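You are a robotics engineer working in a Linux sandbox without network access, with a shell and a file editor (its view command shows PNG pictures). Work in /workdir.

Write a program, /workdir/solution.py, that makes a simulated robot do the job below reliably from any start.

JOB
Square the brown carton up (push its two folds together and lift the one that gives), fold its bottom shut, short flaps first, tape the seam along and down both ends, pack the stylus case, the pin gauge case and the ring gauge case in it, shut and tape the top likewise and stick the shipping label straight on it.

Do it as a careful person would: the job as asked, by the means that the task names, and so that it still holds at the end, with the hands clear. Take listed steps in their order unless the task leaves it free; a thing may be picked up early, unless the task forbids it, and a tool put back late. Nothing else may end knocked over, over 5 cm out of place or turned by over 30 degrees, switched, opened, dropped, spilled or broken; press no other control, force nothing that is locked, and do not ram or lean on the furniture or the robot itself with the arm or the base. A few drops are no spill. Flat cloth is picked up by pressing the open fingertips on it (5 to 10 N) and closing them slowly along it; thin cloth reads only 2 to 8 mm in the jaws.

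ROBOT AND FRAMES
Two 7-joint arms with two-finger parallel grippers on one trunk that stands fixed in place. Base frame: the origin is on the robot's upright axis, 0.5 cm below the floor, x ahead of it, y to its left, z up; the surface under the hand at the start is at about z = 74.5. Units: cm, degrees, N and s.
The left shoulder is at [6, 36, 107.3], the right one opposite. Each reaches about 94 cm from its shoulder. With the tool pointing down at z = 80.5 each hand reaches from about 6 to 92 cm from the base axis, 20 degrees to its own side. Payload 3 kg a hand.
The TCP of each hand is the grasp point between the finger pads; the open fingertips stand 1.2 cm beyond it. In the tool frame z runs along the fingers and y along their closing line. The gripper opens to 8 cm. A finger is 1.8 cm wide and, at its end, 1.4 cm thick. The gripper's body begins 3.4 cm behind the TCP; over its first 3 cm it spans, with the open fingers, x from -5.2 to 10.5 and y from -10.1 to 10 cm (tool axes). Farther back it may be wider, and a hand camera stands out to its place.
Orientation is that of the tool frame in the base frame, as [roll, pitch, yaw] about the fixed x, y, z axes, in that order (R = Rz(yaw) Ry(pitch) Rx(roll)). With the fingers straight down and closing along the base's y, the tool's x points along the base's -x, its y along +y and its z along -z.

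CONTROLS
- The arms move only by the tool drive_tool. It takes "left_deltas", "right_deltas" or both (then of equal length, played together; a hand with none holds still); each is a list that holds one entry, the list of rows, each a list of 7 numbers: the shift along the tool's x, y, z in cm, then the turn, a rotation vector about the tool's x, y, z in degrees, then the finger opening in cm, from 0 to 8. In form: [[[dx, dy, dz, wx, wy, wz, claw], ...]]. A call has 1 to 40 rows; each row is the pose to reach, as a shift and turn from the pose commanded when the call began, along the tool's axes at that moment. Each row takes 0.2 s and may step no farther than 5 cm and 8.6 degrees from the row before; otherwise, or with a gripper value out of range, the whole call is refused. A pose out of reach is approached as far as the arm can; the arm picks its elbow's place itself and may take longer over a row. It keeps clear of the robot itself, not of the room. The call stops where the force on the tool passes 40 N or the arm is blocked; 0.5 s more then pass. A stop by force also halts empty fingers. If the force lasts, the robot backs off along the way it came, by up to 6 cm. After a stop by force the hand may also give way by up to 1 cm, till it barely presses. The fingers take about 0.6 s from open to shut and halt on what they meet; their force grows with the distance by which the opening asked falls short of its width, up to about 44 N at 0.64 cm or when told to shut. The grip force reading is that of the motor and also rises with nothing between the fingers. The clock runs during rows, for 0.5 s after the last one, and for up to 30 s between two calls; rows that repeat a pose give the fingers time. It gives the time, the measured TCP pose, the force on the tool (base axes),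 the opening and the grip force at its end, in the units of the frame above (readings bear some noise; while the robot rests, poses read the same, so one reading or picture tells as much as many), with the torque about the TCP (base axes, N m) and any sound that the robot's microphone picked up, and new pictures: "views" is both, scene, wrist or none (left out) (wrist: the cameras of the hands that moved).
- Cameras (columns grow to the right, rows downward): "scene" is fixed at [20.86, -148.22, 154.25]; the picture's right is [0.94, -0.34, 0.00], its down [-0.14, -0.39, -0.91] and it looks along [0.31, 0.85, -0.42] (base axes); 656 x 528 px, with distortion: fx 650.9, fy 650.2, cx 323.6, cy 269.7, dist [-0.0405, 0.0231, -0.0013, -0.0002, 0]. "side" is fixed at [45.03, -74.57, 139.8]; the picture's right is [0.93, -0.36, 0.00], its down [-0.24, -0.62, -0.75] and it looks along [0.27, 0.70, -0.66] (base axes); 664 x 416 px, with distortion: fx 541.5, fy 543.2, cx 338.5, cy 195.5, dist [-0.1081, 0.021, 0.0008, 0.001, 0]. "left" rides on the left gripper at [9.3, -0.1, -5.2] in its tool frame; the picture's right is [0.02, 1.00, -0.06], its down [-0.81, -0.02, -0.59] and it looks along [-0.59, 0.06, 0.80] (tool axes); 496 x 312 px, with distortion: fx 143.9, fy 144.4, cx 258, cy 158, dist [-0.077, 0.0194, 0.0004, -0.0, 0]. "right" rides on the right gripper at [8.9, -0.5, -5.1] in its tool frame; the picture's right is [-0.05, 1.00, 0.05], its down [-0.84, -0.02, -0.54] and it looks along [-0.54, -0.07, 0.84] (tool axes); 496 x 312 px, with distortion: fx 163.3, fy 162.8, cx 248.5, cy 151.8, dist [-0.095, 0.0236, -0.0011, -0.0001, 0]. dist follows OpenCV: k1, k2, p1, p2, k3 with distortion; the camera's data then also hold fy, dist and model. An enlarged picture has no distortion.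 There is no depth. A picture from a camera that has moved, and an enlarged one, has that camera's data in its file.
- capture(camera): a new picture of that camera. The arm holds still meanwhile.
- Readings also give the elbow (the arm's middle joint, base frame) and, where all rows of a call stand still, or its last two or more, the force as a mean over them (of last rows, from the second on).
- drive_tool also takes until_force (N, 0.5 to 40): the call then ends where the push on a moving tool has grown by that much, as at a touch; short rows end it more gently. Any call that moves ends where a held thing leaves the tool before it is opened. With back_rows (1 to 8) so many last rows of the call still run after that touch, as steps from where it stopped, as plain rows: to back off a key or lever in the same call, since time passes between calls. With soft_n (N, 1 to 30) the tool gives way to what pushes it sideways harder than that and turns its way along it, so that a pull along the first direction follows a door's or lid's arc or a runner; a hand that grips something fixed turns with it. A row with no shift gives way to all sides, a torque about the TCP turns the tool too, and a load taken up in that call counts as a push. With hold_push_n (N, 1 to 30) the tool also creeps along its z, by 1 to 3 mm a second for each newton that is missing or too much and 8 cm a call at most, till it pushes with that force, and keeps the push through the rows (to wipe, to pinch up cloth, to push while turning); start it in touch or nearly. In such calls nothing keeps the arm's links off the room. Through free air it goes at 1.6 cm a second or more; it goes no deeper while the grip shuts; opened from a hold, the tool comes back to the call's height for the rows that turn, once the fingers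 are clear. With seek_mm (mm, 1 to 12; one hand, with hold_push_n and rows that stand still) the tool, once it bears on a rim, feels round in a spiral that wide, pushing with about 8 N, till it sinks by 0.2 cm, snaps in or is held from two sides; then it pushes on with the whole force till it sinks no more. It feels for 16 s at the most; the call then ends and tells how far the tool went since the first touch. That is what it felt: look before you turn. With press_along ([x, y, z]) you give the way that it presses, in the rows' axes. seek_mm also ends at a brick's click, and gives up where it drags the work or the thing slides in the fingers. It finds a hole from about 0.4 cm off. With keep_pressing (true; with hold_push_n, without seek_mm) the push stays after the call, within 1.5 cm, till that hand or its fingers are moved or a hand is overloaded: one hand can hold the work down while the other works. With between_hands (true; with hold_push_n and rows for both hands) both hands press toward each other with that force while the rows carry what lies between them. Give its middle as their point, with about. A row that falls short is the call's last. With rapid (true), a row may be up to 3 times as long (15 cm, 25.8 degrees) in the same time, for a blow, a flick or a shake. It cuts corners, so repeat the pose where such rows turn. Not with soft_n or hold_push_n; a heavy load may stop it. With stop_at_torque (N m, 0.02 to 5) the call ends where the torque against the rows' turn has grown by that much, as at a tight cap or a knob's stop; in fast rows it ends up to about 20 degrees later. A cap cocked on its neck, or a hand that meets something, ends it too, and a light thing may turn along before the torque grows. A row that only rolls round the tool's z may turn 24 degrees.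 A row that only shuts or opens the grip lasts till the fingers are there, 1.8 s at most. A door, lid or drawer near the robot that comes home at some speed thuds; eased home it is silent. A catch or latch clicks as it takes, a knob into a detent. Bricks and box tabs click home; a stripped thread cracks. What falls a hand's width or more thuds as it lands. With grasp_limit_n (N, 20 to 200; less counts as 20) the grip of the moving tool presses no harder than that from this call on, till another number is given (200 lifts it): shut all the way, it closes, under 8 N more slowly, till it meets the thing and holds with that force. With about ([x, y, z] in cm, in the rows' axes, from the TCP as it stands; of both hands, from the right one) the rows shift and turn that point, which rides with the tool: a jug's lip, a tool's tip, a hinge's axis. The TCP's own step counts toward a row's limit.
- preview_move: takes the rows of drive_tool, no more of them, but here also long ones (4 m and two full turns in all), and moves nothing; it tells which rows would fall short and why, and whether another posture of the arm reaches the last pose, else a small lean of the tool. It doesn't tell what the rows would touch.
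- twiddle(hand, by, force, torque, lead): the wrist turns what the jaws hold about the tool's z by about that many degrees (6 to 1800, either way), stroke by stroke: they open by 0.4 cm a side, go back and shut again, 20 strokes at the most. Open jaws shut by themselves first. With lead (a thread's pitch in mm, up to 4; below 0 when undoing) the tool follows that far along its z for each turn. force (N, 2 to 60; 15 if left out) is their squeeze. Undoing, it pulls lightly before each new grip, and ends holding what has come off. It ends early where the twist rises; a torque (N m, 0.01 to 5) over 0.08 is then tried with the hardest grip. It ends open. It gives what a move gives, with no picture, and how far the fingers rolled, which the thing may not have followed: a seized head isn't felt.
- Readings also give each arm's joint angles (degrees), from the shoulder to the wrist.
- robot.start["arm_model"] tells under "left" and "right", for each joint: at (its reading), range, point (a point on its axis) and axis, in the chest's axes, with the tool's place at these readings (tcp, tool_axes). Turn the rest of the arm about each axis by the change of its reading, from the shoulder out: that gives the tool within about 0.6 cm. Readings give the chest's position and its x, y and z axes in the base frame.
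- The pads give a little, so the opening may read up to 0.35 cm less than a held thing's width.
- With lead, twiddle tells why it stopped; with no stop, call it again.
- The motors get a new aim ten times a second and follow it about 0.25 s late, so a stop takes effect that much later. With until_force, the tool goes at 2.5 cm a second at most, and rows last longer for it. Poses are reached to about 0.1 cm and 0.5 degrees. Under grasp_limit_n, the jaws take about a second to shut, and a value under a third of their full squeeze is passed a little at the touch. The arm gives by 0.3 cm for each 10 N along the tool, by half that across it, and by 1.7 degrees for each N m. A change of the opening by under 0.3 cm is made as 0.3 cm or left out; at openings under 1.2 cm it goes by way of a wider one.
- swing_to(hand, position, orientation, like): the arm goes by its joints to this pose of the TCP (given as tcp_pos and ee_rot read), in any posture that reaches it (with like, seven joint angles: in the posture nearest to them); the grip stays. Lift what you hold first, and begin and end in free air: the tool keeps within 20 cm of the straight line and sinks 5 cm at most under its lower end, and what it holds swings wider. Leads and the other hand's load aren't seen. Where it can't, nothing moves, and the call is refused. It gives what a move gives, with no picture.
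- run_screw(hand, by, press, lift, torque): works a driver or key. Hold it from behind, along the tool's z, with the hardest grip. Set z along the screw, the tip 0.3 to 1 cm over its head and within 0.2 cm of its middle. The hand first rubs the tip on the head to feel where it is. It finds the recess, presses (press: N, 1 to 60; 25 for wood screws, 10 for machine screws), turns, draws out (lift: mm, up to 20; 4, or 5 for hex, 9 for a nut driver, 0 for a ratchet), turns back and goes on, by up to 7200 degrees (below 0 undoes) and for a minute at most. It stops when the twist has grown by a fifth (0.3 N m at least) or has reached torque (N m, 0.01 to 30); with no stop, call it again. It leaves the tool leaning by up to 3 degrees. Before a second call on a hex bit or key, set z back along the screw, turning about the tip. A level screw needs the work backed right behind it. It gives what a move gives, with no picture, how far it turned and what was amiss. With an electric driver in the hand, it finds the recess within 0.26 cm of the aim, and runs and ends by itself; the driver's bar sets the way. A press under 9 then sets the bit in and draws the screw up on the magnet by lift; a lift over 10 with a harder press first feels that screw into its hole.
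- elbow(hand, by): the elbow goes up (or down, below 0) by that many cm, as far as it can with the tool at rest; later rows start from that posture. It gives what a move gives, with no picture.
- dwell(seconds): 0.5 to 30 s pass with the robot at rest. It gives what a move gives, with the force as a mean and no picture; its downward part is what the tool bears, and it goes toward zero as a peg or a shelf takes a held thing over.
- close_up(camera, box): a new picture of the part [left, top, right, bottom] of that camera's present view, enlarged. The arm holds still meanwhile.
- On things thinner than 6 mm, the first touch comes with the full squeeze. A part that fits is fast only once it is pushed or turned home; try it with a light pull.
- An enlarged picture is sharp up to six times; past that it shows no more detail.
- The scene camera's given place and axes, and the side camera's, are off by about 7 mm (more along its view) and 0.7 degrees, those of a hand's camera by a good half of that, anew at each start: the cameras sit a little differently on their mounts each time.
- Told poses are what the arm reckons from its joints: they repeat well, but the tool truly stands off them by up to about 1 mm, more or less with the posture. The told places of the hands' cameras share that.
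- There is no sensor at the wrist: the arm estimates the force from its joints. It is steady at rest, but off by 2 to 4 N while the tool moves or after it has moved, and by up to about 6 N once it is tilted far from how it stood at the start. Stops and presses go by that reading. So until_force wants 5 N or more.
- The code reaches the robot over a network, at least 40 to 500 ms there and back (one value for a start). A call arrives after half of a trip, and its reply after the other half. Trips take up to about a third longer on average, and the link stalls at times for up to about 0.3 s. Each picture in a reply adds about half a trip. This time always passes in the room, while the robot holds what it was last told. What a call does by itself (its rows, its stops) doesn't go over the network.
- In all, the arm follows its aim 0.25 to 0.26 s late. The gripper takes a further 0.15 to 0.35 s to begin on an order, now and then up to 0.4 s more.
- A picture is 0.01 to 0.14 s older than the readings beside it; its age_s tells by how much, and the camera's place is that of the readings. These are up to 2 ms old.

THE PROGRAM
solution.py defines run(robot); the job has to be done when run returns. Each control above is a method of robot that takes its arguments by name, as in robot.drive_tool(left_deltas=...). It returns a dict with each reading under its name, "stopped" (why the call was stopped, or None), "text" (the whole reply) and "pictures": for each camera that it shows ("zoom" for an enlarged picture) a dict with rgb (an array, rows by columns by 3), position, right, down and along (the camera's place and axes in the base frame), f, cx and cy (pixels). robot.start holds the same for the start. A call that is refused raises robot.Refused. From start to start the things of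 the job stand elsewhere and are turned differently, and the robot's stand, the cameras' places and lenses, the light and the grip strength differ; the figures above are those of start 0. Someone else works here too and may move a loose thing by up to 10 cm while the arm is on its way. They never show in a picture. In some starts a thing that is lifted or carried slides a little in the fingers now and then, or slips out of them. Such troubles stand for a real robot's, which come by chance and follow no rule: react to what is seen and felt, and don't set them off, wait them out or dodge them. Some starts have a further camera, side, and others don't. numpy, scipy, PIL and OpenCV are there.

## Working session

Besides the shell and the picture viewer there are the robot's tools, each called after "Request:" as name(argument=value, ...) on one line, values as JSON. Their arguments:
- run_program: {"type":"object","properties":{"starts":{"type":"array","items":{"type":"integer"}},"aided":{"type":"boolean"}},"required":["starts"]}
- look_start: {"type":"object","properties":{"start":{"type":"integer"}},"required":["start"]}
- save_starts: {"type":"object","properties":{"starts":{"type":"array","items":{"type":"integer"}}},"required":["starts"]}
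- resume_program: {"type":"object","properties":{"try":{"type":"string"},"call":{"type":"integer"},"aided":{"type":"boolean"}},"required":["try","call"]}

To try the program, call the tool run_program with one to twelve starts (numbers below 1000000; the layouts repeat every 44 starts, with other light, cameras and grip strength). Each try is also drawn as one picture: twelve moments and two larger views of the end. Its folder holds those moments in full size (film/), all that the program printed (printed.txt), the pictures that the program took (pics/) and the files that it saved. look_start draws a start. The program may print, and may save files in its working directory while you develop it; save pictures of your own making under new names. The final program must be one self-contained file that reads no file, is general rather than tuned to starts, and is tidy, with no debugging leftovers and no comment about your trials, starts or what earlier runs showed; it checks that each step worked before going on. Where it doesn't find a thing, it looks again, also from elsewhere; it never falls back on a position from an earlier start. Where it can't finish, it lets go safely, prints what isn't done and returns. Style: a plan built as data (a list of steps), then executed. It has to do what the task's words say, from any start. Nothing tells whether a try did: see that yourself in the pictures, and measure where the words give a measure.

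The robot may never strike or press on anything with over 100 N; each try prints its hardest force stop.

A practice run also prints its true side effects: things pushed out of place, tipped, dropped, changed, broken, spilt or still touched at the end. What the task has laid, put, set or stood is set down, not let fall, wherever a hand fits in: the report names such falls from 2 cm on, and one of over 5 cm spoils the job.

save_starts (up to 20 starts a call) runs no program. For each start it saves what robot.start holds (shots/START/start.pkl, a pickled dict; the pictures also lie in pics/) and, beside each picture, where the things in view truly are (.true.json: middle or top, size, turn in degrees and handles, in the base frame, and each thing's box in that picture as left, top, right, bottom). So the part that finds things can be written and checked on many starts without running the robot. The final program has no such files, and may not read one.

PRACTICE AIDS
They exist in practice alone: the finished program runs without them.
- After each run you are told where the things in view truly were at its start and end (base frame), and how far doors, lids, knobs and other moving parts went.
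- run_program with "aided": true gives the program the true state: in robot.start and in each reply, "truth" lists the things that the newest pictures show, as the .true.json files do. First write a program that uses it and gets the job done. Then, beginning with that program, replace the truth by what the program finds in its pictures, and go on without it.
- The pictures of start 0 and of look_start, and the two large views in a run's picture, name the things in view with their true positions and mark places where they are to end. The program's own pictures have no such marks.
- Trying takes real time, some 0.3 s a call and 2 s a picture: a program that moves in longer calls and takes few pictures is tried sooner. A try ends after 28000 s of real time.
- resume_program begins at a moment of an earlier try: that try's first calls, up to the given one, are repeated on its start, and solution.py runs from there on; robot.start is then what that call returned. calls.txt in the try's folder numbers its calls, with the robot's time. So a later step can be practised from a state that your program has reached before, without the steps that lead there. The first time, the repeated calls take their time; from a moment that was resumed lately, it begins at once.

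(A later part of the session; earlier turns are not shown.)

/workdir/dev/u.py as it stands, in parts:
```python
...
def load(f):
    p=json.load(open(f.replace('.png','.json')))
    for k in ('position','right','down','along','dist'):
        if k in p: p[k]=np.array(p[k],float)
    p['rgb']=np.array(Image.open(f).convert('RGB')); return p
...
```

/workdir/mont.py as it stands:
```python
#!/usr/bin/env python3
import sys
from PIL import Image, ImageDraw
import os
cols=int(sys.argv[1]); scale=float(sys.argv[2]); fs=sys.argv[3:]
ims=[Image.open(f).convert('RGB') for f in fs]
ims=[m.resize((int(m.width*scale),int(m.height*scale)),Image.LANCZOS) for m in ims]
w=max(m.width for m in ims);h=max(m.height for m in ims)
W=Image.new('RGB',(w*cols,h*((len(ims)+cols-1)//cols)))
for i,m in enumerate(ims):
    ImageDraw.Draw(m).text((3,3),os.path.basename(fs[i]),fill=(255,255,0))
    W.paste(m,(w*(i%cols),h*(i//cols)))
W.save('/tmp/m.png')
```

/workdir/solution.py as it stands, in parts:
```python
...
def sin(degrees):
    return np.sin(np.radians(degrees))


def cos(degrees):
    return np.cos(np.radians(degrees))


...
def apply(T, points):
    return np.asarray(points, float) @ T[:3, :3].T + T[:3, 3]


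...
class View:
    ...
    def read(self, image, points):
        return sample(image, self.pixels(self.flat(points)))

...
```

View /tmp/ends_134.png

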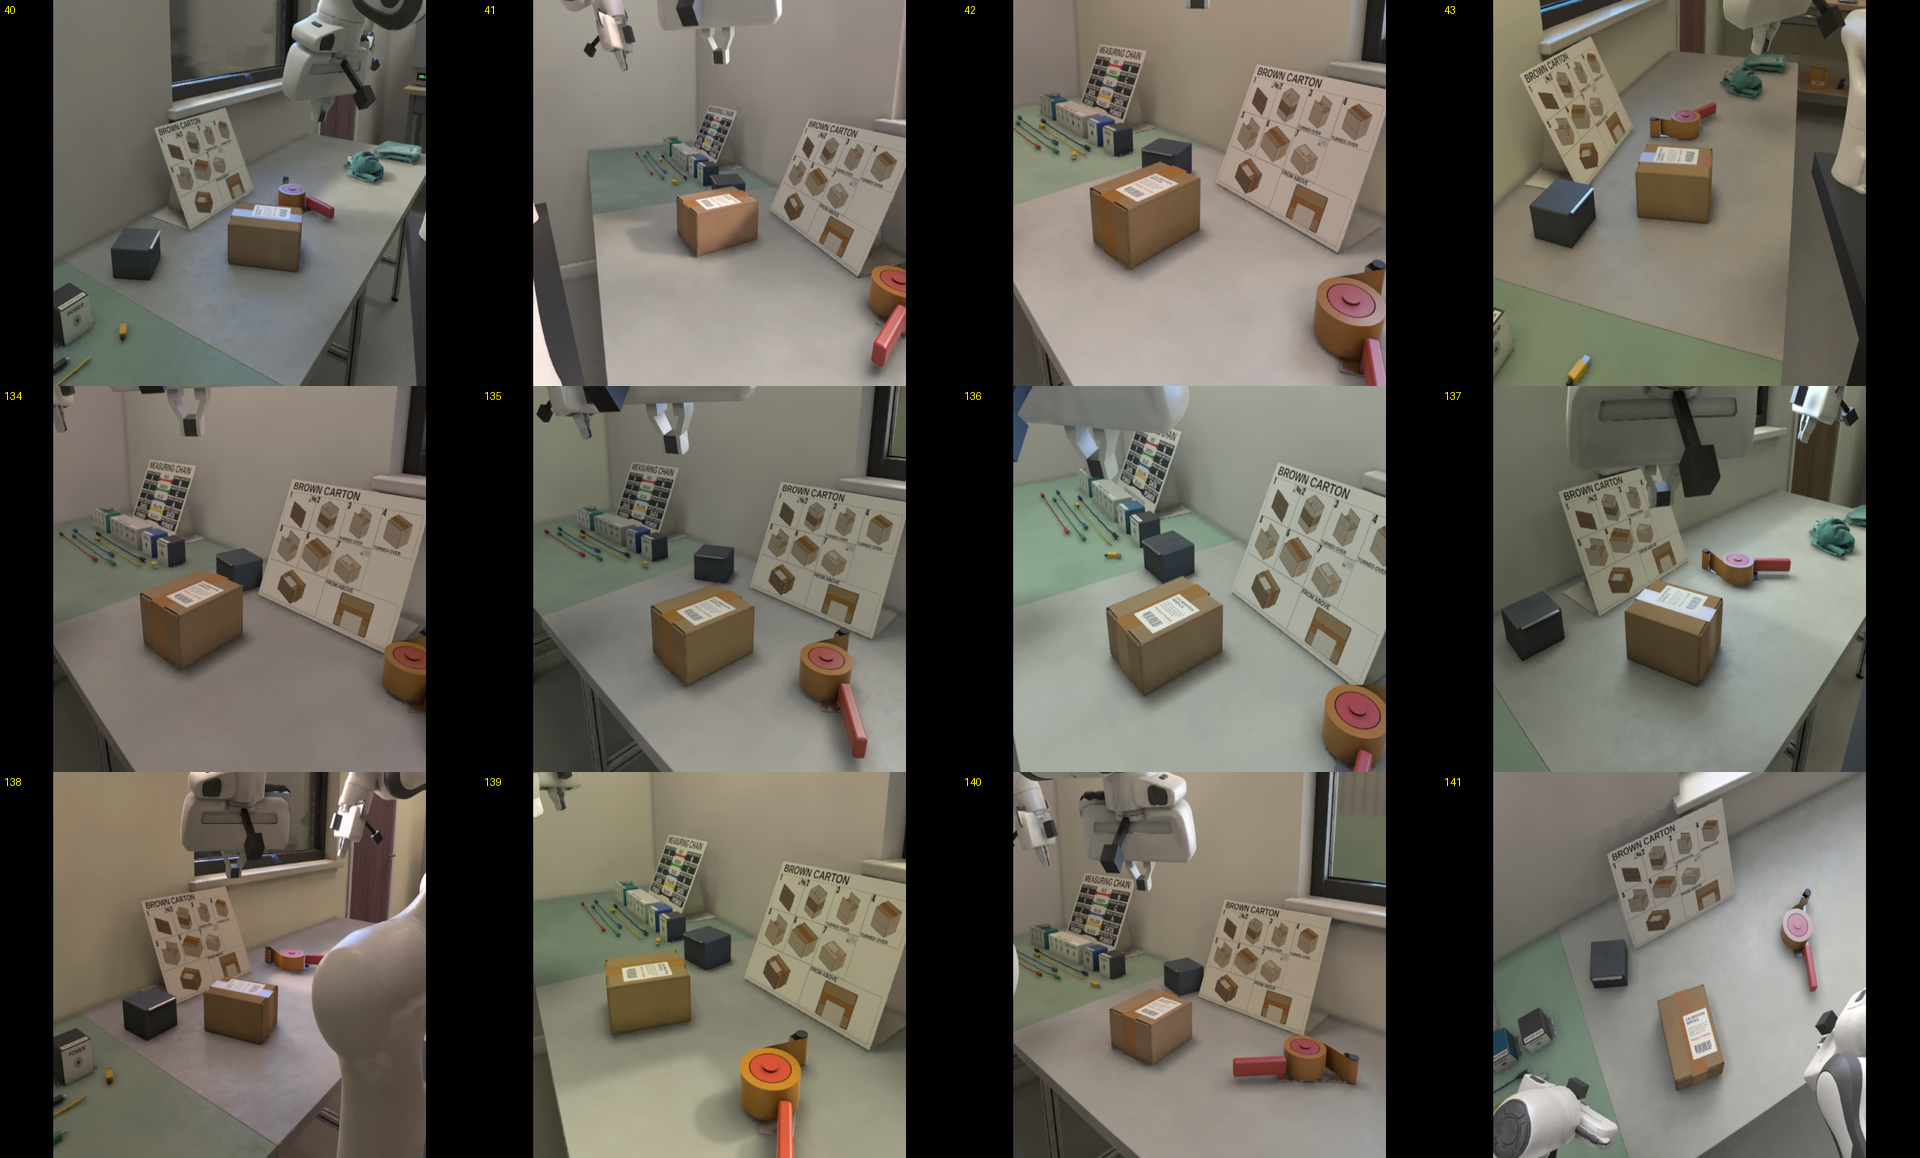

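View /tmp/zooms_134.png

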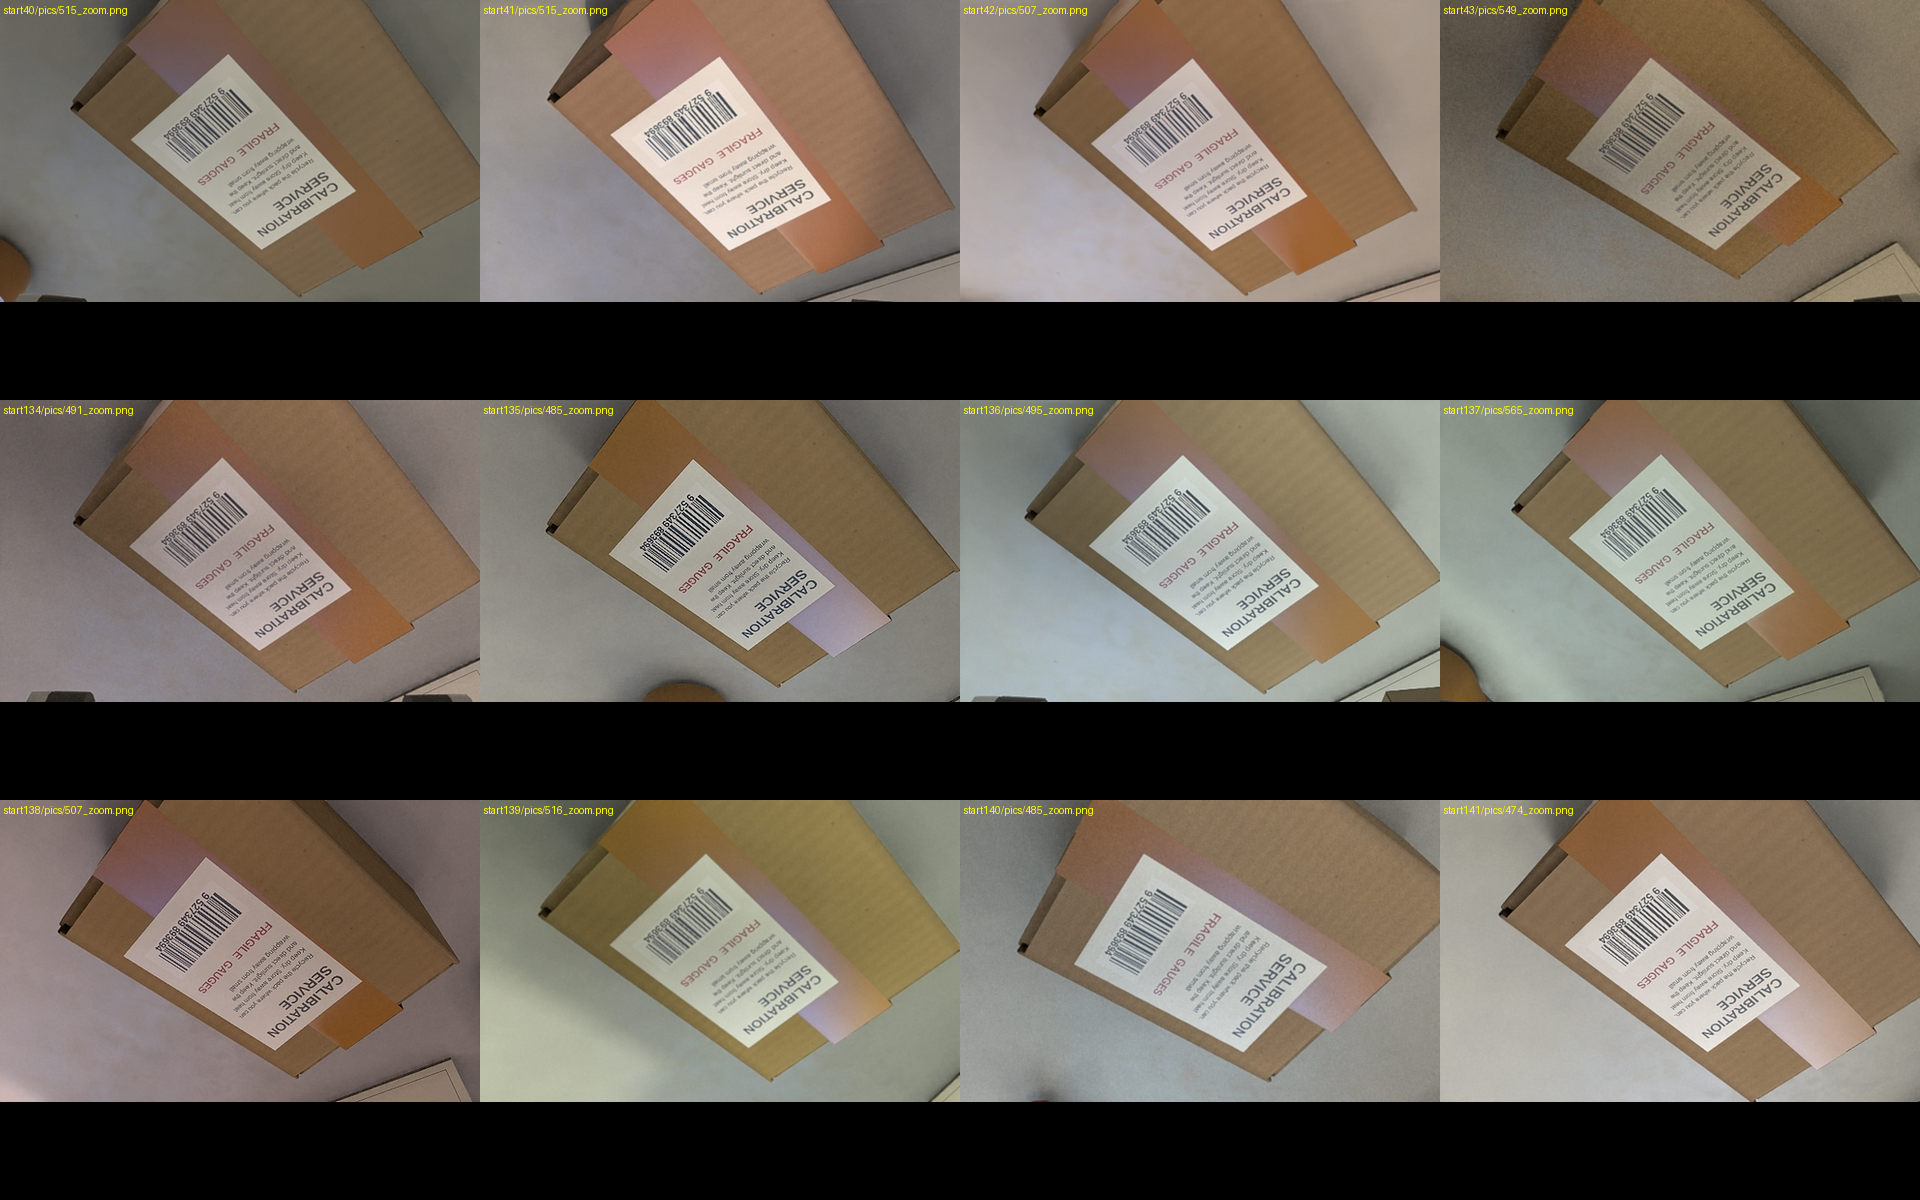

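```bash
cd /workdir; cat runs/134_start135/pics/459_left.json | head -c 600; echo; python3 - <<'E'
from PIL import Image, ImageDraw
import glob, os, json, numpy as np
S=[40,41,42,43,134,135,136,137,138,139,140,141]
def crop(f,z,half):
    c=json.load(open(f[:-4]+'.json'))
    m=Image.open(f).convert('RGB')
    p=np.array([61,2,z])-np.array(c['position'])
    d=p@np.array(c['along']); fx=c.get('f',c.get('fx'))
    x=c['cx']+fx*(p@np.array(c['right']))/d; y=c['cy']+fx*(p@np.array(c['down']))/d
    m=m.crop((int(x-half),int(y-half),int(x+half),int(y+half))).resize((320,320),Image.LANCZOS).point(lambda v:min(255,int(255*(v/255)**0.6)))
    ImageDraw.Draw(m).text((4,4),f[14:],fill=(0,0,255)); return m
B=Image.new('RGB',(1920,1280)); T=Image.new('RGB',(1920,1280))
for i,s in enumerate(S):
    fs=sorted(glob.glob(f'runs/134_start{s}/pics/*.png')); n=[int(os.path.basename(f)[:3]) for f in fs]
    pairs=[k for k in range(1,len(fs)-1) if fs[k].endswith('left.png') and fs[k+1].endswith('right.png') and n[k+1]==n[k]+1]
    gaps=[k for k in pairs if n[k]-n[k-1]>=33]
    kb=gaps[0]; kt=pairs[-1]; print(s,[n[k] for k in gaps],n[kt])
    for j in (0,1):
        B.paste(crop(fs[kb+j],85,75),(320*((2*i+j)%6),320*((2*i+j)//6)))
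        T.paste(crop(fs[kt+j],80,65),(320*((2*i+j)%6),320*((2*i+j)//6)))
B.save('/tmp/bottoms_134.png'); T.save('/tmp/tops_134.png')
E
```

```text
{"position": [34.56, 28.1, 116.41], "right": [0.5608, 0.8279, -0.0002], "down": [0.501, -0.3392, 0.7963], "along": [0.6592, -0.4466, -0.6049], "f": 161.5, "cx": 244.5, "cy": 159.8, "fy": 161.6, "dist": [-0.1273, 0.0338, 0.0002, 0.0003, 0], "model": "radial", "age_s": 0.037}
40 [265, 485] 485
41 [275, 489] 489
42 [247, 468] 478
43 [290, 513] 523
134 [253, 466] 466
135 [254, 459] 459
136 [255, 469] 469
137 [264, 509] 536
138 [272, 478] 478
139 [265, 480] 490
140 [247, 456] 456
141 [246, 448] 448
```

View /tmp/bottoms_134.png

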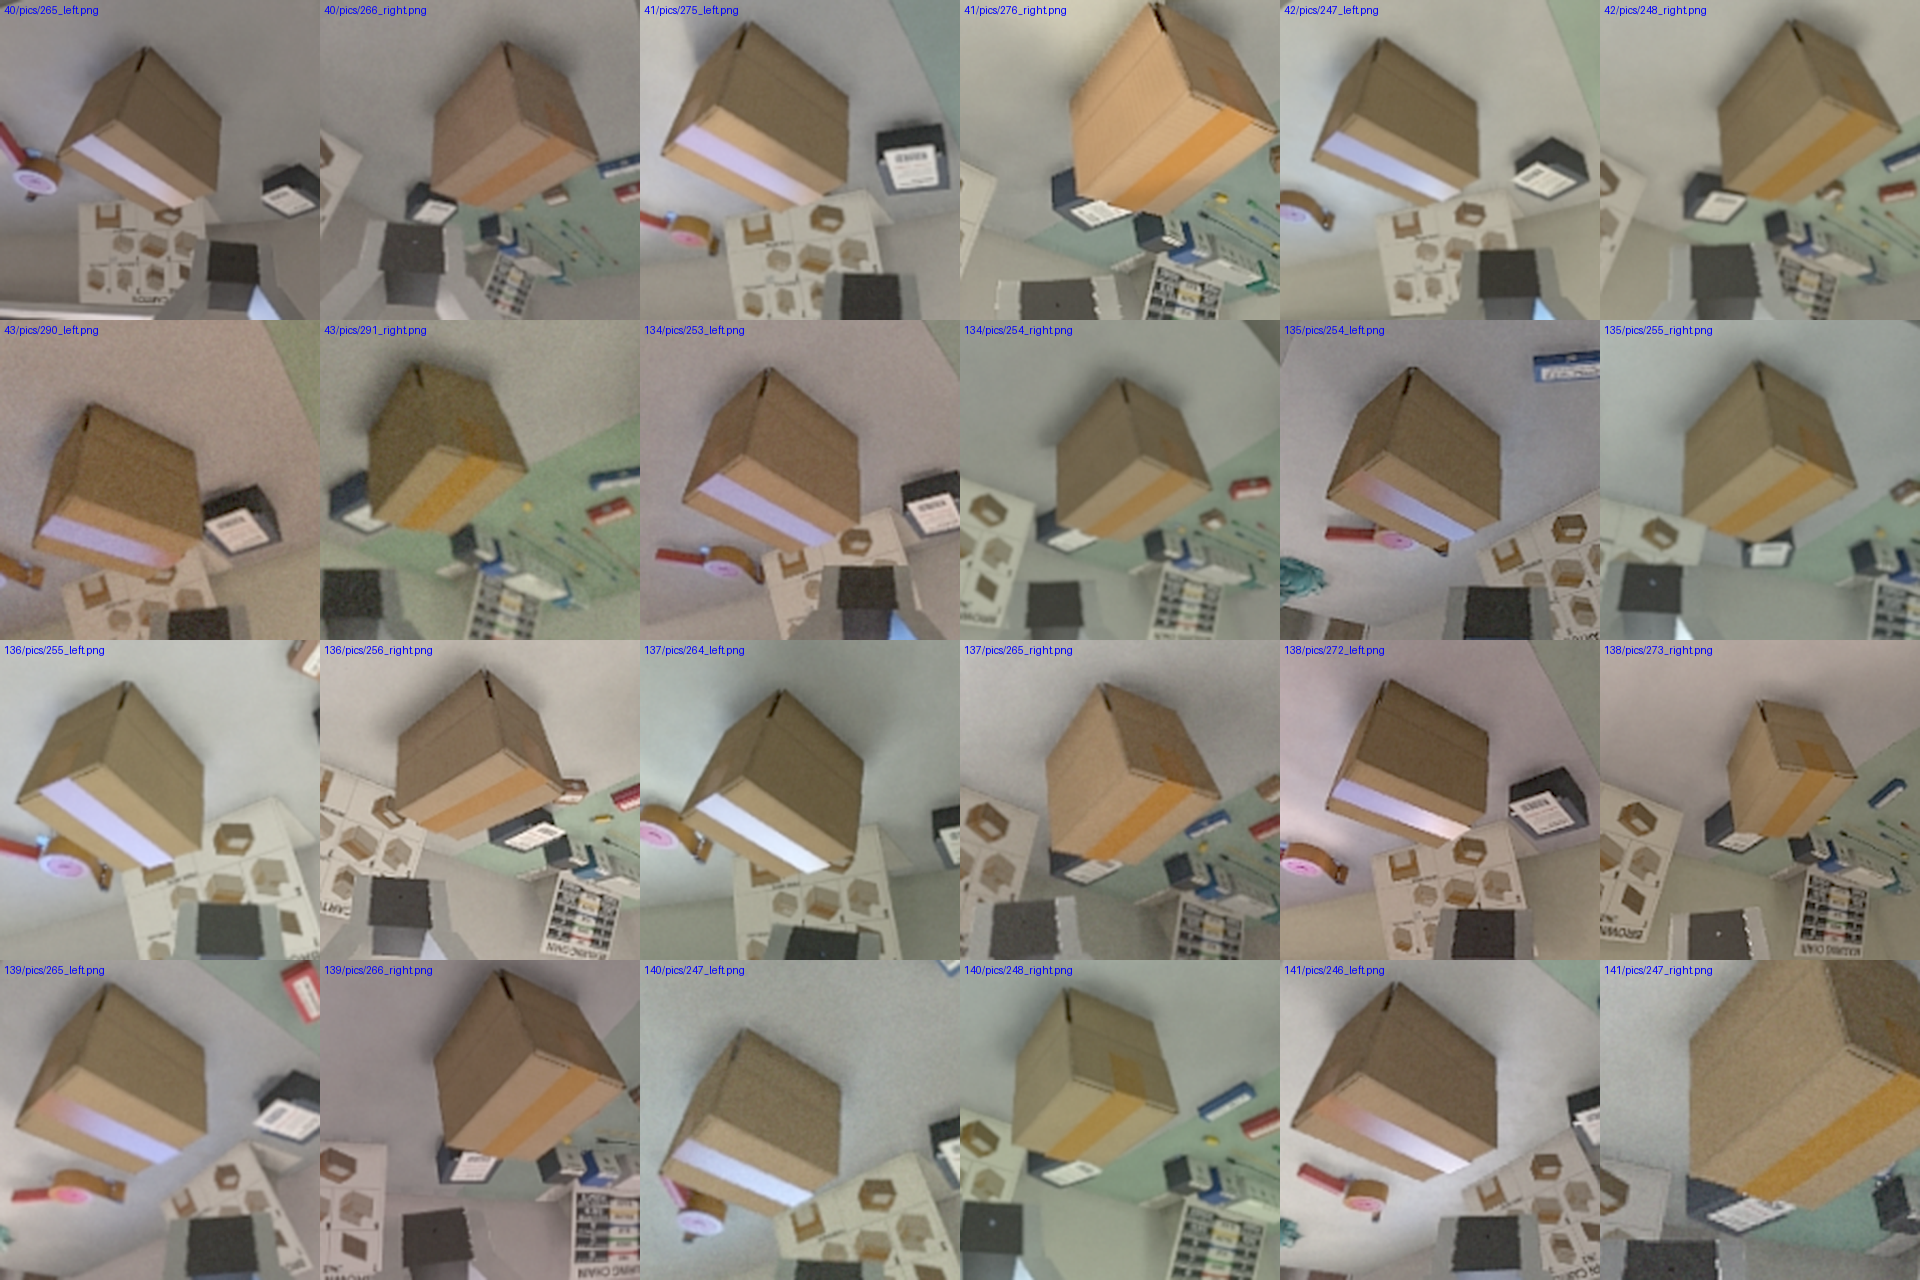

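View /tmp/tops_134.png

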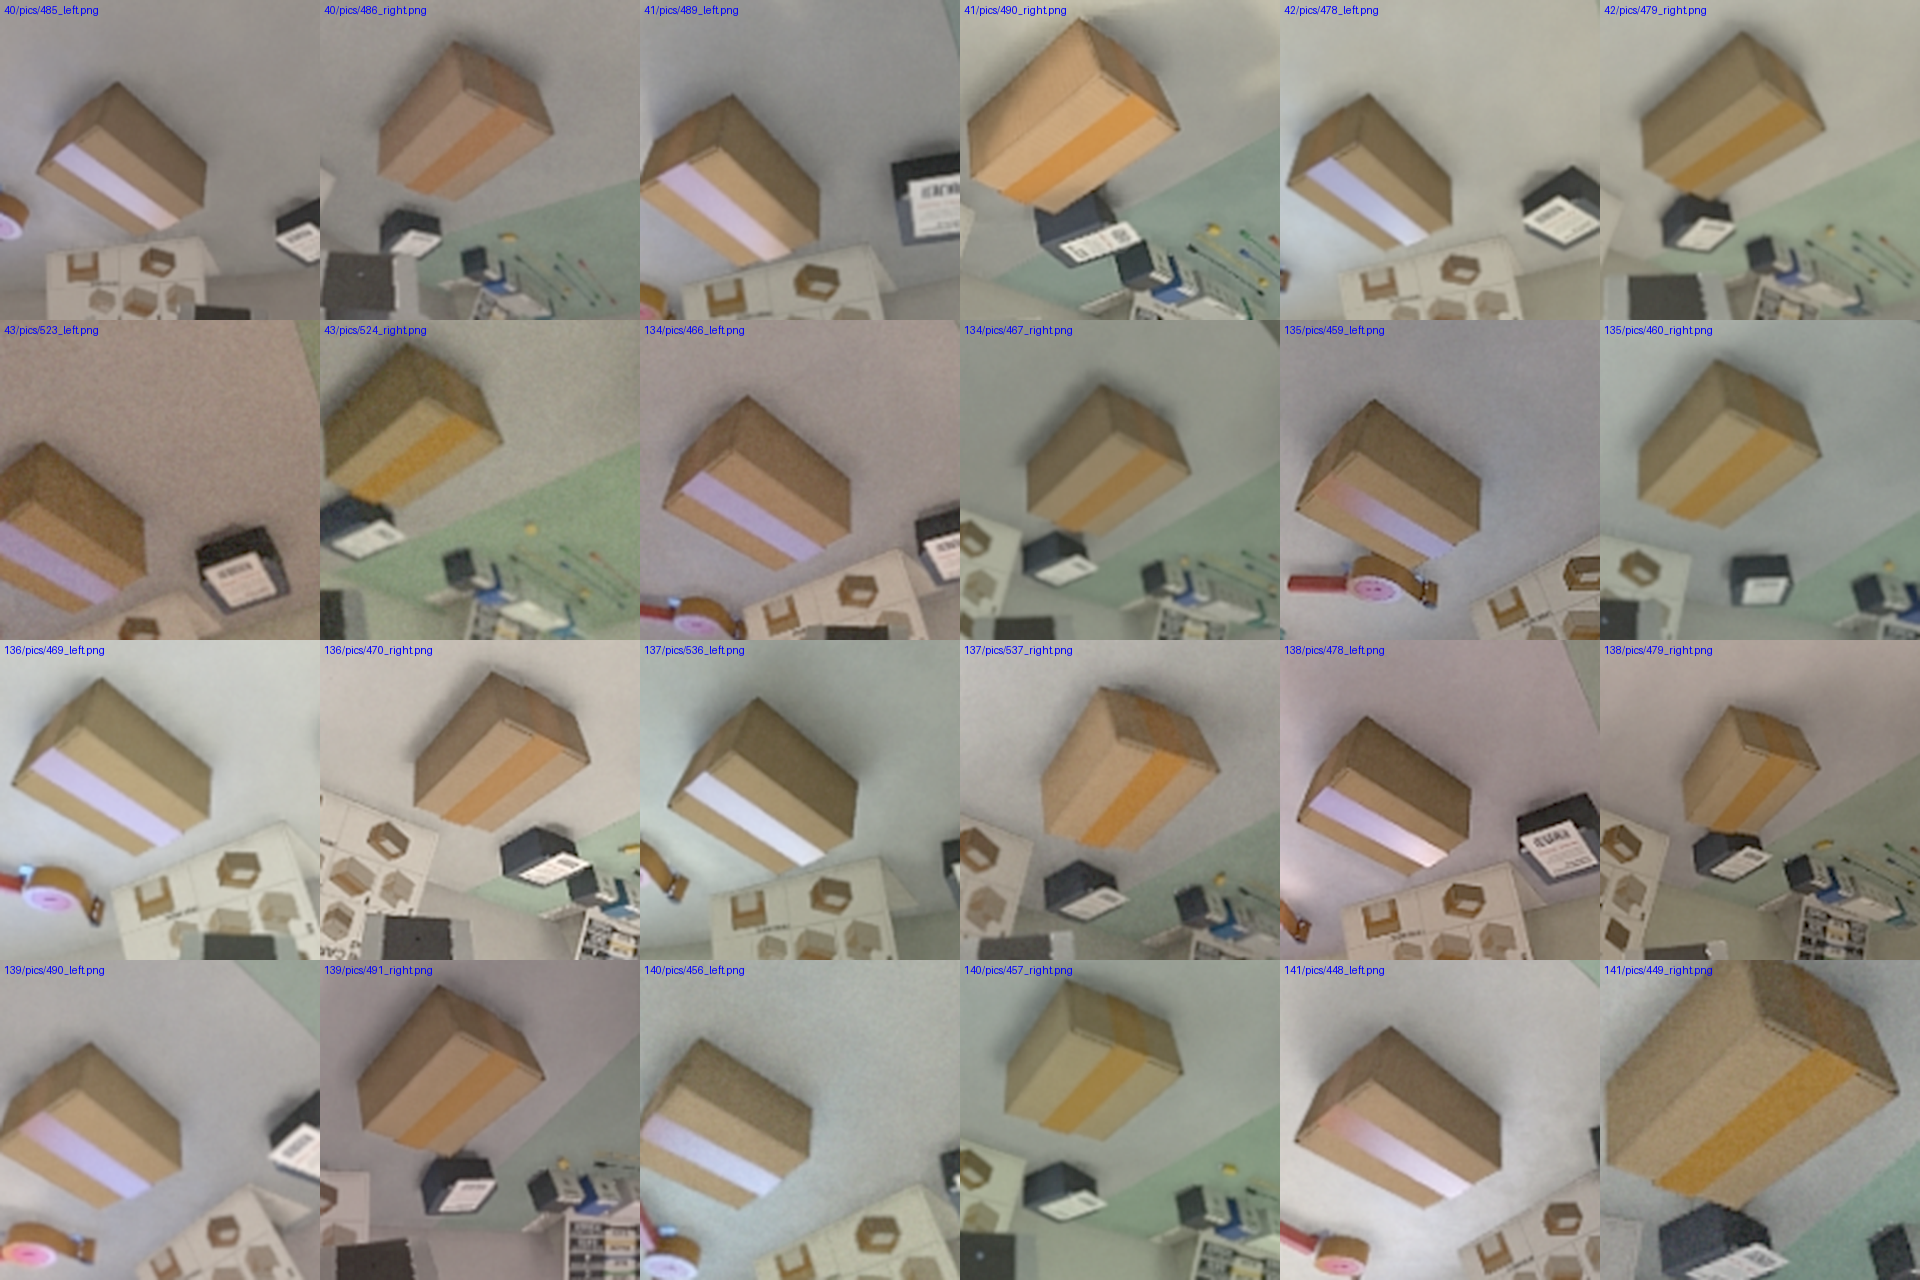

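```bash
cd /workdir; cmp solution.py /tmp/final_134.py && echo same; f=$(ls shots/*/pics/*scene.true.json | head -1); python3 -c "
import json;d=json.load(open('$f'));print(type(d));print(json.dumps(d)[:1500])"; for s in 40 41 42 43 134 135 136 137 138 139 140 141; do echo $s $(tail -2 runs/134_start$s/calls.txt | cut -c1-60); done; ls dev | head -80; grep -ln '"truth"\|.truth.' dev/* 2>/dev/null | head
```

```text
same
<class 'dict'>
{"time_s": 0.0, "things": [{"name": "brown carton", "centre": [69.4, -16.6, 74.6], "size": [20.6, 9.7, 0.4], "yaw": -71.0, "tilt": 0, "foot_top_z": [74.5, 74.8]}, {"name": "stylus case", "centre": [83.3, -0.6, 75.8], "size": [11.6, 3.4, 2.7], "yaw": 105.0, "tilt": 0, "foot_top_z": [74.5, 77.2], "box": [333, 270, 367, 296]}, {"name": "brown carton inside", "top": [65.4, -18.0, 81.5], "size": [19.4, 12.2], "yaw": -71.0}, {"name": "pin gauge case", "centre": [67.5, -1.1, 76.1], "size": [9.0, 4.8, 3.2], "yaw": 20.0, "tilt": 0, "foot_top_z": [74.5, 77.6], "box": [276, 279, 314, 305]}, {"name": "ring gauge case", "centre": [55.2, 7.1, 76.2], "size": [5.7, 5.7, 3.4], "yaw": 108.0, "tilt": 0, "foot_top_z": [74.5, 77.8], "box": [228, 273, 257, 296]}, {"name": "shipping label", "centre": [76.4, 17.5, 82.0], "size": [7.6, 11.4, 0.0], "yaw": -68.0, "tilt": 0, "foot_top_z": [81.9, 82.1], "box": [282, 235, 328, 250]}, {"name": "brown carton back bottom flap", "centre": [66.0, -32.0, 75.5], "handles": [[64.7, -36.0, 75.5]], "moves": "turns", "axis": [0.33, -0.94, 0.0], "pivot": [69.3, -30.9, 75.5], "now": 0.0, "shut_open": [90.0, 0.0], "box": [292, 330, 372, 378]}, {"name": "brown carton front bottom flap", "centre": [61.6, -19.3, 74.6], "handles": [[58.0, -17.0, 74.6]], "moves": "turns", "axis": [-0.33, 0.94, 0.0], "pivot": [64.8, -18.2, 74.6], "now": 0.0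, "shut_open": [90.0, 0.0], "box": [259, 320, 312, 355]}, {"name": "brown carton right bottom flap", "centre": [67.6, -35.2, 74.9], "hand
40 457 1159.8 s close_up 458 1164.3 s drive_tool
41 460 1176.0 s close_up 461 1179.6 s drive_tool
42 453 1059.7 s close_up 454 1063.2 s drive_tool
43 493 1148.9 s close_up 494 1153.1 s drive_tool
134 436 1115.1 s close_up 437 1118.8 s drive_tool
135 429 1140.3 s close_up 430 1144.9 s drive_tool
136 437 1145.1 s close_up 438 1149.0 s drive_tool
137 511 1152.0 s close_up 512 1155.4 s drive_tool
138 451 1119.4 s close_up 452 1123.0 s drive_tool
139 459 1153.3 s close_up 460 1157.0 s drive_tool
140 429 1124.1 s close_up 430 1127.8 s drive_tool
141 420 1086.7 s close_up 421 1090.3 s drive_tool
along.py
bmap.py
c1.py
cal.py
dbg.py
dbg2.py
dry.py
e1.py
e2.py
e3.py
e4.py
f1.py
f2.py
f3.py
g1.py
g2.py
g3.py
g4.py
g5.py
g6.py
kin.py
l1.py
l2.py
lat.py
lay.py
lib0.py
off.py
pk.py
prev.py
prev2.py
s1.py
s2.py
s3.py
s4.py
s5.py
sat.py
sub.py
surv.py
t1.py
t2.py
t3.py
t4.py
t5.py
tape.py
u.py
v1.py
x_gun.py
x_gun2.py
dev/c1.py
dev/dbg.py
dev/dbg2.py
dev/e1.py
dev/e2.py
dev/e3.py
dev/f1.py
dev/f2.py
dev/f3.py
dev/lib0.py
```

```bash
cd /workdir; cat > dev/far_end.py <<'E'
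import numpy as np


def run(robot):
    truth = robot.capture(camera="scene")["truth"]
    things = {t["name"]: t for t in (truth["things"] if isinstance(truth, dict) else truth)}
    label = things["shipping label"]
    mid = np.array(things["brown carton inside"]["top"] if "brown carton inside" in things else label["centre"], float)
    yaw = (label["yaw"] + (90 if label["size"][1] > label["size"][0] else 0) + 90) % 180 - 90
    u = np.array([np.cos(np.radians(yaw)), np.sin(np.radians(yaw)), 0])
    mid[2] = label["centre"][2]
    eye = mid + 24 * u + [0, 0, 27]
    for hand, off in [("left", -60), ("left", 60), ("right", 60), ("right", -60)]:
        a = np.radians(yaw + off)
        tcp = eye - 9.2 * np.array([np.cos(a), np.sin(a), 0]) - [0, 0, 5.2]
        try:
            robot.swing_to(hand=hand, position=(tcp + [0, 0, 6] - 10 * u).tolist(), orientation=[180, 0, yaw + off])
            robot.swing_to(hand=hand, position=tcp.tolist(), orientation=[180, 0, yaw + off])
            break
        except robot.Refused as e:
            print(hand, off, e)
    c = robot.capture(camera=hand)["pictures"][hand]
    p = mid + 10 * u - [0, 0, 5] - np.array(c["position"])
    d = p @ np.array(c["along"])
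    x, y = c["cx"] + c["f"] * (p @ np.array(c["right"])) / d, c["cy"] + c["f"] * (p @ np.array(c["down"])) / d
    robot.close_up(camera=hand, box=[max(0, int(x - 72)), max(0, int(y - 45)), int(x + 72), int(y + 45)])
E
cp dev/far_end.py solution.py
```

```text
(no output)
```

Request:
resume_program(try="134_start40", call=458, aided=true)

```text
start 40: the program ran to its end; ended at 1171 s after 8 calls; force stops 0; side effects: none; picture: runs/135_start40/film.png
truly, at the start (base frame, cm): brown carton middle [69.4, -10.3, 74.2], turned -113.0 degrees; stylus case middle [76.0, 8.5, 75.4], turned -110.0 degrees; brown carton inside top [65.4, -8.5, 81.7], turned -113.0 degrees; pin gauge case middle [81.0, -0.9, 75.9], turned -12.0 degrees; ring gauge case middle [77.5, 19.9, 75.7], turned -162.0 degrees; shipping label middle [90.8, 14.5, 81.5], turned -74.0 degrees; brown carton back wall middle [63.6, -23.8, 75.1], turned to 178.0 degrees (shut 90.0, open 0.0); brown carton right wall middle [62.5, -26.4, 74.4], turned to 2.0 degrees (shut 90.0, open 0.0); brown carton back bottom flap middle [55.6, -20.3, 75.1], turned to 0.0 degrees (shut 90.0, open 0.0); brown carton right bottom flap middle [54.8, -23.1, 74.4], turned to -0.0 degrees (shut 90.0, open 0.0); brown carton back top flap middle [71.6, -27.2, 75.1], turned to 0.0 degrees (shut 90.0, open 0.0); red tape gun middle [56.6, -40.7, 76.9], turned -35.0 degrees; brown carton right top flap middle [70.1, -29.7, 74.4], turned to -0.0 degrees (shut 90.0, open 0.0); brown carton front bottom flap middle [61.4, -6.8, 74.2], turned to 0.0 degrees (shut 90.0, open 0.0); brown carton left wall middle [70.5, -7.6, 74.8], turned to 2.0 degrees (shut 90.0, open 0.0); brown carton front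 top flap middle [77.4, -13.7, 74.2], turned to 0.0 degrees (shut 90.0, open 0.0)
truly, at the end (base frame, cm): brown carton middle [61.3, -12.4, 79.1], turned -172.0 degrees; stylus case middle [65.3, -4.2, 76.1], turned 97.0 degrees; brown carton inside top [60.2, -5.0, 74.8], turned -172.0 degrees; pin gauge case middle [55.8, -7.7, 76.3], turned -77.0 degrees; ring gauge case middle [59.9, -1.2, 76.2], turned -79.0 degrees; shipping label middle [59.4, -7.8, 84.3], turned -82.0 degrees; brown carton left top flap middle [66.8, -4.0, 83.7], turned to 89.9 degrees (shut 90.0, open 0.0); brown carton back top flap middle [59.7, -1.2, 84.1], turned to 90.2 degrees (shut 90.0, open 0.0); brown carton front top flap middle [60.8, -8.7, 84.1], turned to 90.3 degrees (shut 90.0, open 0.0); brown carton right top flap middle [53.6, -5.9, 83.7], turned to 89.9 degrees (shut 90.0, open 0.0); brown carton left wall middle [70.5, -3.5, 79.1], turned to 89.8 degrees (shut 90.0, open 0.0); brown carton back wall middle [59.1, 2.5, 79.1], turned to 90.2 degrees (shut 90.0, open 0.0); brown carton left bottom flap middle [66.8, -4.0, 74.5], turned to 89.7 degrees (shut 90.0, open 0.0); brown carton right wall middle [49.9, -6.5, 79.1], turned to 89.8 degrees (shut 90.0, open 0.0); brown carton back bottom flap middle [59.7, -1.2, 74.2], turned to 90.0 degrees (shut 90.0, open 0.0); brown carton front bottom flap middle [60.8, -8.7, 74.2], turned to 90.0 degrees (shut 90.0, open 0.0)
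truly, parts that move: brown carton back wall turns from 90 (shut) to 0 (open) degrees: 178 at the start, 45 to 178 on the way, 90.2 at the end; brown carton right wall turns from 90 (shut) to 0 (open) degrees: 2 at the start, 2 to 135 on the way, 89.8 at the end; brown carton back bottom flap turns from 90 (shut) to 0 (open) degrees: 0 at the start, -0.1 to 90.3 on the way, 90 at the end; brown carton right bottom flap turns from 90 (shut) to 0 (open) degrees: -0 at the start, -4.4 to 108.4 on the way, 89.7 at the end; brown carton back top flap turns from 90 (shut) to 0 (open) degrees: 0 at the start, -137.8 to 90.3 on the way, 90.2 at the end; brown carton right top flap turns from 90 (shut) to 0 (open) degrees: -0 at the start, -138.8 to 109.6 on the way, 89.9 at the end; brown carton front bottom flap turns from 90 (shut) to 0 (open) degrees: 0 at the start, -0.2 to 90.3 on the way, 90 at the end; brown carton left wall turns from 90 (shut) to 0 (open) degrees: 2 at the start, 2 to 135 on the way, 89.8 at the end
left -60 it found no way there; nothing moved
left 60 it found no way there; nothing moved
right 60 it found no way there; nothing moved
right -60 it found no way there; nothing moved
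```

```bash
cd /workdir; cat > dev/far_end.py <<'E'
import numpy as np
from scipy.spatial.transform import Rotation as Ro


def go(robot, state, hand, tcp, R):
    R0 = Ro.from_euler("xyz", state[hand + "_ee_rot"], degrees=True)
    shift = R0.inv().apply(tcp - np.array(state[hand + "_tcp_pos"]))
    turn = (R0.inv() * R).as_rotvec(degrees=True)
    rows = [[*(shift * k / 24), *(turn * k / 24), 0.0] for k in range(1, 25)]
    return robot.drive_tool(**{hand + "_deltas": [[[float(v) for v in r] for r in rows]]})


def run(robot):
    truth = robot.capture(camera="scene")["truth"]
    things = {t["name"]: t for t in (truth["things"] if isinstance(truth, dict) else truth)}
    label = things["shipping label"]
    mid = np.array(things["brown carton inside"]["top"] if "brown carton inside" in things else label["centre"], float)
    yaw = (label["yaw"] + (90 if label["size"][1] > label["size"][0] else 0) + 90) % 180 - 90
    u = np.array([np.cos(np.radians(yaw)), np.sin(np.radians(yaw)), 0])
    mid[2] = label["centre"][2]
    eye = mid + 21 * u + [0, 0, 23]
    hand = "left"
    R = Ro.from_euler("xyz", [180, 0, yaw + 80], degrees=True)
    tcp = eye - R.apply([9.2, 0, -5.2])
    state = go(robot, robot.start, hand, tcp - 14 * u + [0, 0, 5], R)
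    state = go(robot, state, hand, tcp, R)
    print(np.round(tcp, 1), state[hand + "_tcp_pos"], state["stopped"])
    c = robot.capture(camera=hand)["pictures"][hand]
    p = mid + 10 * u - [0, 0, 4] - np.array(c["position"])
    d = p @ np.array(c["along"])
    x, y = c["cx"] + c["f"] * (p @ np.array(c["right"])) / d, c["cy"] + c["f"] * (p @ np.array(c["down"])) / d
    top = max(0, int(y - 60))
    robot.close_up(camera=hand, box=[max(0, int(x - 95)), top, min(495, int(x + 95)), top + 120])
E
cp dev/far_end.py solution.py
```

```text
(no output)
```

Request:
resume_program(try="134_start40", call=458, aided=true)

```text
start 40: the program ran to its end; ended at 1172 s after 5 calls; force stops 0; side effects: none; picture: runs/136_start40/film.png
truly, at the start (base frame, cm): brown carton middle [69.4, -10.3, 74.2], turned -113.0 degrees; stylus case middle [76.0, 8.5, 75.4], turned -110.0 degrees; brown carton inside top [65.4, -8.5, 81.7], turned -113.0 degrees; pin gauge case middle [81.0, -0.9, 75.9], turned -12.0 degrees; ring gauge case middle [77.5, 19.9, 75.7], turned -162.0 degrees; shipping label middle [90.8, 14.5, 81.5], turned -74.0 degrees; brown carton back wall middle [63.6, -23.8, 75.1], turned to 178.0 degrees (shut 90.0, open 0.0); brown carton right wall middle [62.5, -26.4, 74.4], turned to 2.0 degrees (shut 90.0, open 0.0); brown carton back bottom flap middle [55.6, -20.3, 75.1], turned to 0.0 degrees (shut 90.0, open 0.0); brown carton right bottom flap middle [54.8, -23.1, 74.4], turned to -0.0 degrees (shut 90.0, open 0.0); brown carton back top flap middle [71.6, -27.2, 75.1], turned to 0.0 degrees (shut 90.0, open 0.0); red tape gun middle [56.6, -40.7, 76.9], turned -35.0 degrees; brown carton right top flap middle [70.1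, -29.7, 74.4], turned to -0.0 degrees (shut 90.0, open 0.0); brown carton front bottom flap middle [61.4, -6.8, 74.2], turned to 0.0 degrees (shut 90.0, open 0.0); brown carton left wall middle [70.5, -7.6, 74.8], turned to 2.0 degrees (shut 90.0, open 0.0); brown carton front top flap middle [77.4, -13.7, 74.2], turned to 0.0 degrees (shut 90.0, open 0.0)
truly, at the end (base frame, cm): brown carton middle [61.3, -12.4, 79.1], turned -172.0 degrees; shipping label middle [59.4, -7.8, 84.3], turned -82.0 degrees; brown carton front top flap middle [60.8, -8.7, 84.1], turned to 90.3 degrees (shut 90.0, open 0.0); brown carton left top flap middle [66.8, -4.0, 83.7], turned to 89.9 degrees (shut 90.0, open 0.0); brown carton back top flap middle [59.7, -1.2, 84.1], turned to 90.2 degrees (shut 90.0, open 0.0); brown carton right top flap middle [53.6, -5.9, 83.7], turned to 89.9 degrees (shut 90.0, open 0.0); brown carton left wall middle [70.5, -3.5, 79.1], turned to 89.8 degrees (shut 90.0, open 0.0); brown carton right wall middle [49.9, -6.5, 79.1], turned to 89.8 degrees (shut 90.0, open 0.0); brown carton back wall middle [59.1, 2.5, 79.1], turned to 90.2 degrees (shut 90.0, open 0.0); brown carton back bottom flap middle [59.7, -1.2, 74.2], turned to 90.0 degrees (shut 90.0, open 0.0); carton leaflet middle [92.9, -32.1, 87.3], turned -104.0 degrees; red tape gun middle [56.7, -40.8, 76.9], turned -35.0 degrees
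truly, parts that move: brown carton back wall turns from 90 (shut) to 0 (open) degrees: 178 at the start, 90.2 to 178 on the way, 90.2 at the end; brown carton right wall turns from 90 (shut) to 0 (open) degrees: 2 at the start, 2 to 89.8 on the way, 89.8 at the end; brown carton back bottom flap turns from 90 (shut) to 0 (open) degrees: 0 at the start, 0 to 90 on the way, 90 at the end; brown carton right bottom flap turns from 90 (shut) to 0 (open) degrees: -0 at the start, -0 to -0 on the way, -0 at the end; brown carton back top flap turns from 90 (shut) to 0 (open) degrees: 0 at the start, 0 to 90.2 on the way, 90.2 at the end; brown carton right top flap turns from 90 (shut) to 0 (open) degrees: -0 at the start, -0 to 89.9 on the way, 89.9 at the end; brown carton front bottom flap turns from 90 (shut) to 0 (open) degrees: 0 at the start, 0 to 0 on the way, 0 at the end; brown carton left wall turns from 90 (shut) to 0 (open) degrees: 2 at the start, 2 to 89.8 on the way, 89.8 at the end
[ 79.9 -14.1 102.1] [65.28, -14.72, 107.34] None
```

```bash
cd /workdir; python3 - <<'E'
s=open('dev/far_end.py').read()
s=s.replace('hand = "left"','hand = "left" if eye[1] > 0 else "right"').replace('yaw + 80]','yaw + (-100 if hand == "left" else 100)]').replace("21 * u + [0, 0, 23]","20 * u + [0, 0, 19]")
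open('dev/far_end.py','w').write(s)
E
cp dev/far_end.py solution.py
```

```text
(no output)
```

Request:
resume_program(try="134_start40", call=458, aided=true)

```text
start 40: the program ran to its end; ended at 1177 s after 5 calls; force stops 0; side effects: none; picture: runs/137_start40/film.png
truly, at the start (base frame, cm): brown carton middle [69.4, -10.3, 74.2], turned -113.0 degrees; stylus case middle [76.0, 8.5, 75.4], turned -110.0 degrees; brown carton inside top [65.4, -8.5, 81.7], turned -113.0 degrees; pin gauge case middle [81.0, -0.9, 75.9], turned -12.0 degrees; ring gauge case middle [77.5, 19.9, 75.7], turned -162.0 degrees; shipping label middle [90.8, 14.5, 81.5], turned -74.0 degrees; brown carton back wall middle [63.6, -23.8, 75.1], turned to 178.0 degrees (shut 90.0, open 0.0); brown carton right wall middle [62.5, -26.4, 74.4], turned to 2.0 degrees (shut 90.0, open 0.0); brown carton back bottom flap middle [55.6, -20.3, 75.1], turned to 0.0 degrees (shut 90.0, open 0.0); brown carton right bottom flap middle [54.8, -23.1, 74.4], turned to -0.0 degrees (shut 90.0, open 0.0); brown carton back top flap middle [71.6, -27.2, 75.1], turned to 0.0 degrees (shut 90.0, open 0.0); red tape gun middle [56.6, -40.7, 76.9], turned -35.0 degrees; brown carton right top flap middle [70.1, -29.7, 74.4], turned to -0.0 degrees (shut 90.0, open 0.0); brown carton front bottom flap middle [61.4, -6.8, 74.2], turned to 0.0 degrees (shut 90.0, open 0.0); brown carton left wall middle [70.5, -7.6, 74.8], turned to 2.0 degrees (shut 90.0, open 0.0); brown carton front top flap middle [77.4, -13.7, 74.2], turned to 0.0 degrees (shut 90.0, open 0.0)
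truly, at the end (base frame, cm): brown carton middle [61.3, -12.4, 79.1], turned -172.0 degrees; shipping label middle [59.4, -7.8, 84.3], turned -82.0 degrees; brown carton left top flap middle [66.8, -4.0, 83.7], turned to 89.9 degrees (shut 90.0, open 0.0); brown carton left wall middle [70.5, -3.5, 79.1], turned to 89.8 degrees (shut 90.0, open 0.0); brown carton front top flap middle [60.8, -8.7, 84.1], turned to 90.3 degrees (shut 90.0, open 0.0); carton leaflet middle [92.9, -32.1, 87.3], turned -104.0 degrees; brown carton back top flap middle [59.7, -1.2, 84.1], turned to 90.2 degrees (shut 90.0, open 0.0); brown carton right top flap middle [53.6, -5.9, 83.7], turned to 89.9 degrees (shut 90.0, open 0.0); brown carton back wall middle [59.1, 2.5, 79.1], turned to 90.2 degrees (shut 90.0, open 0.0); brown carton back bottom flap middle [59.7, -1.2, 74.2], turned to 90.0 degrees (shut 90.0, open 0.0); label feeder middle [93.3, 15.2, 77.7], turned -74.0 degrees; brown carton right wall middle [49.9, -6.5, 79.1], turned to 89.8 degrees (shut 90.0, open 0.0); red tape gun middle [56.7, -40.8, 76.9], turned -35.0 degrees
truly, parts that move: brown carton back wall turns from 90 (shut) to 0 (open) degrees: 178 at the start, 90.2 to 178 on the way, 90.2 at the end; brown carton right wall turns from 90 (shut) to 0 (open) degrees: 2 at the start, 2 to 89.8 on the way, 89.8 at the end; brown carton back bottom flap turns from 90 (shut) to 0 (open) degrees: 0 at the start, 0 to 90 on the way, 90 at the end; brown carton right bottom flap turns from 90 (shut) to 0 (open) degrees: -0 at the start, -0 to -0 on the way, -0 at the end; brown carton back top flap turns from 90 (shut) to 0 (open) degrees: 0 at the start, 0 to 90.2 on the way, 90.2 at the end; brown carton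 right top flap turns from 90 (shut) to 0 (open) degrees: -0 at the start, -0 to 89.9 on the way, 89.9 at the end; brown carton front bottom flap turns from 90 (shut) to 0 (open) degrees: 0 at the start, 0 to 0 on the way, 0 at the end; brown carton left wall turns from 90 (shut) to 0 (open) degrees: 2 at the start, 2 to 89.8 on the way, 89.8 at the end
[ 82.  -13.8  98.1] [82.09, -13.76, 98.15] None
```

```bash
cd /workdir; d=$(ls -dt runs/*_start40 | head -1); ls $d/pics; ./mont.py 2 1.6 $(ls $d/pics/*.png | tail -2)
```

```text
519_scene.json
519_scene.png
522_right.json
522_right.png
523_zoom.json
523_zoom.png
```

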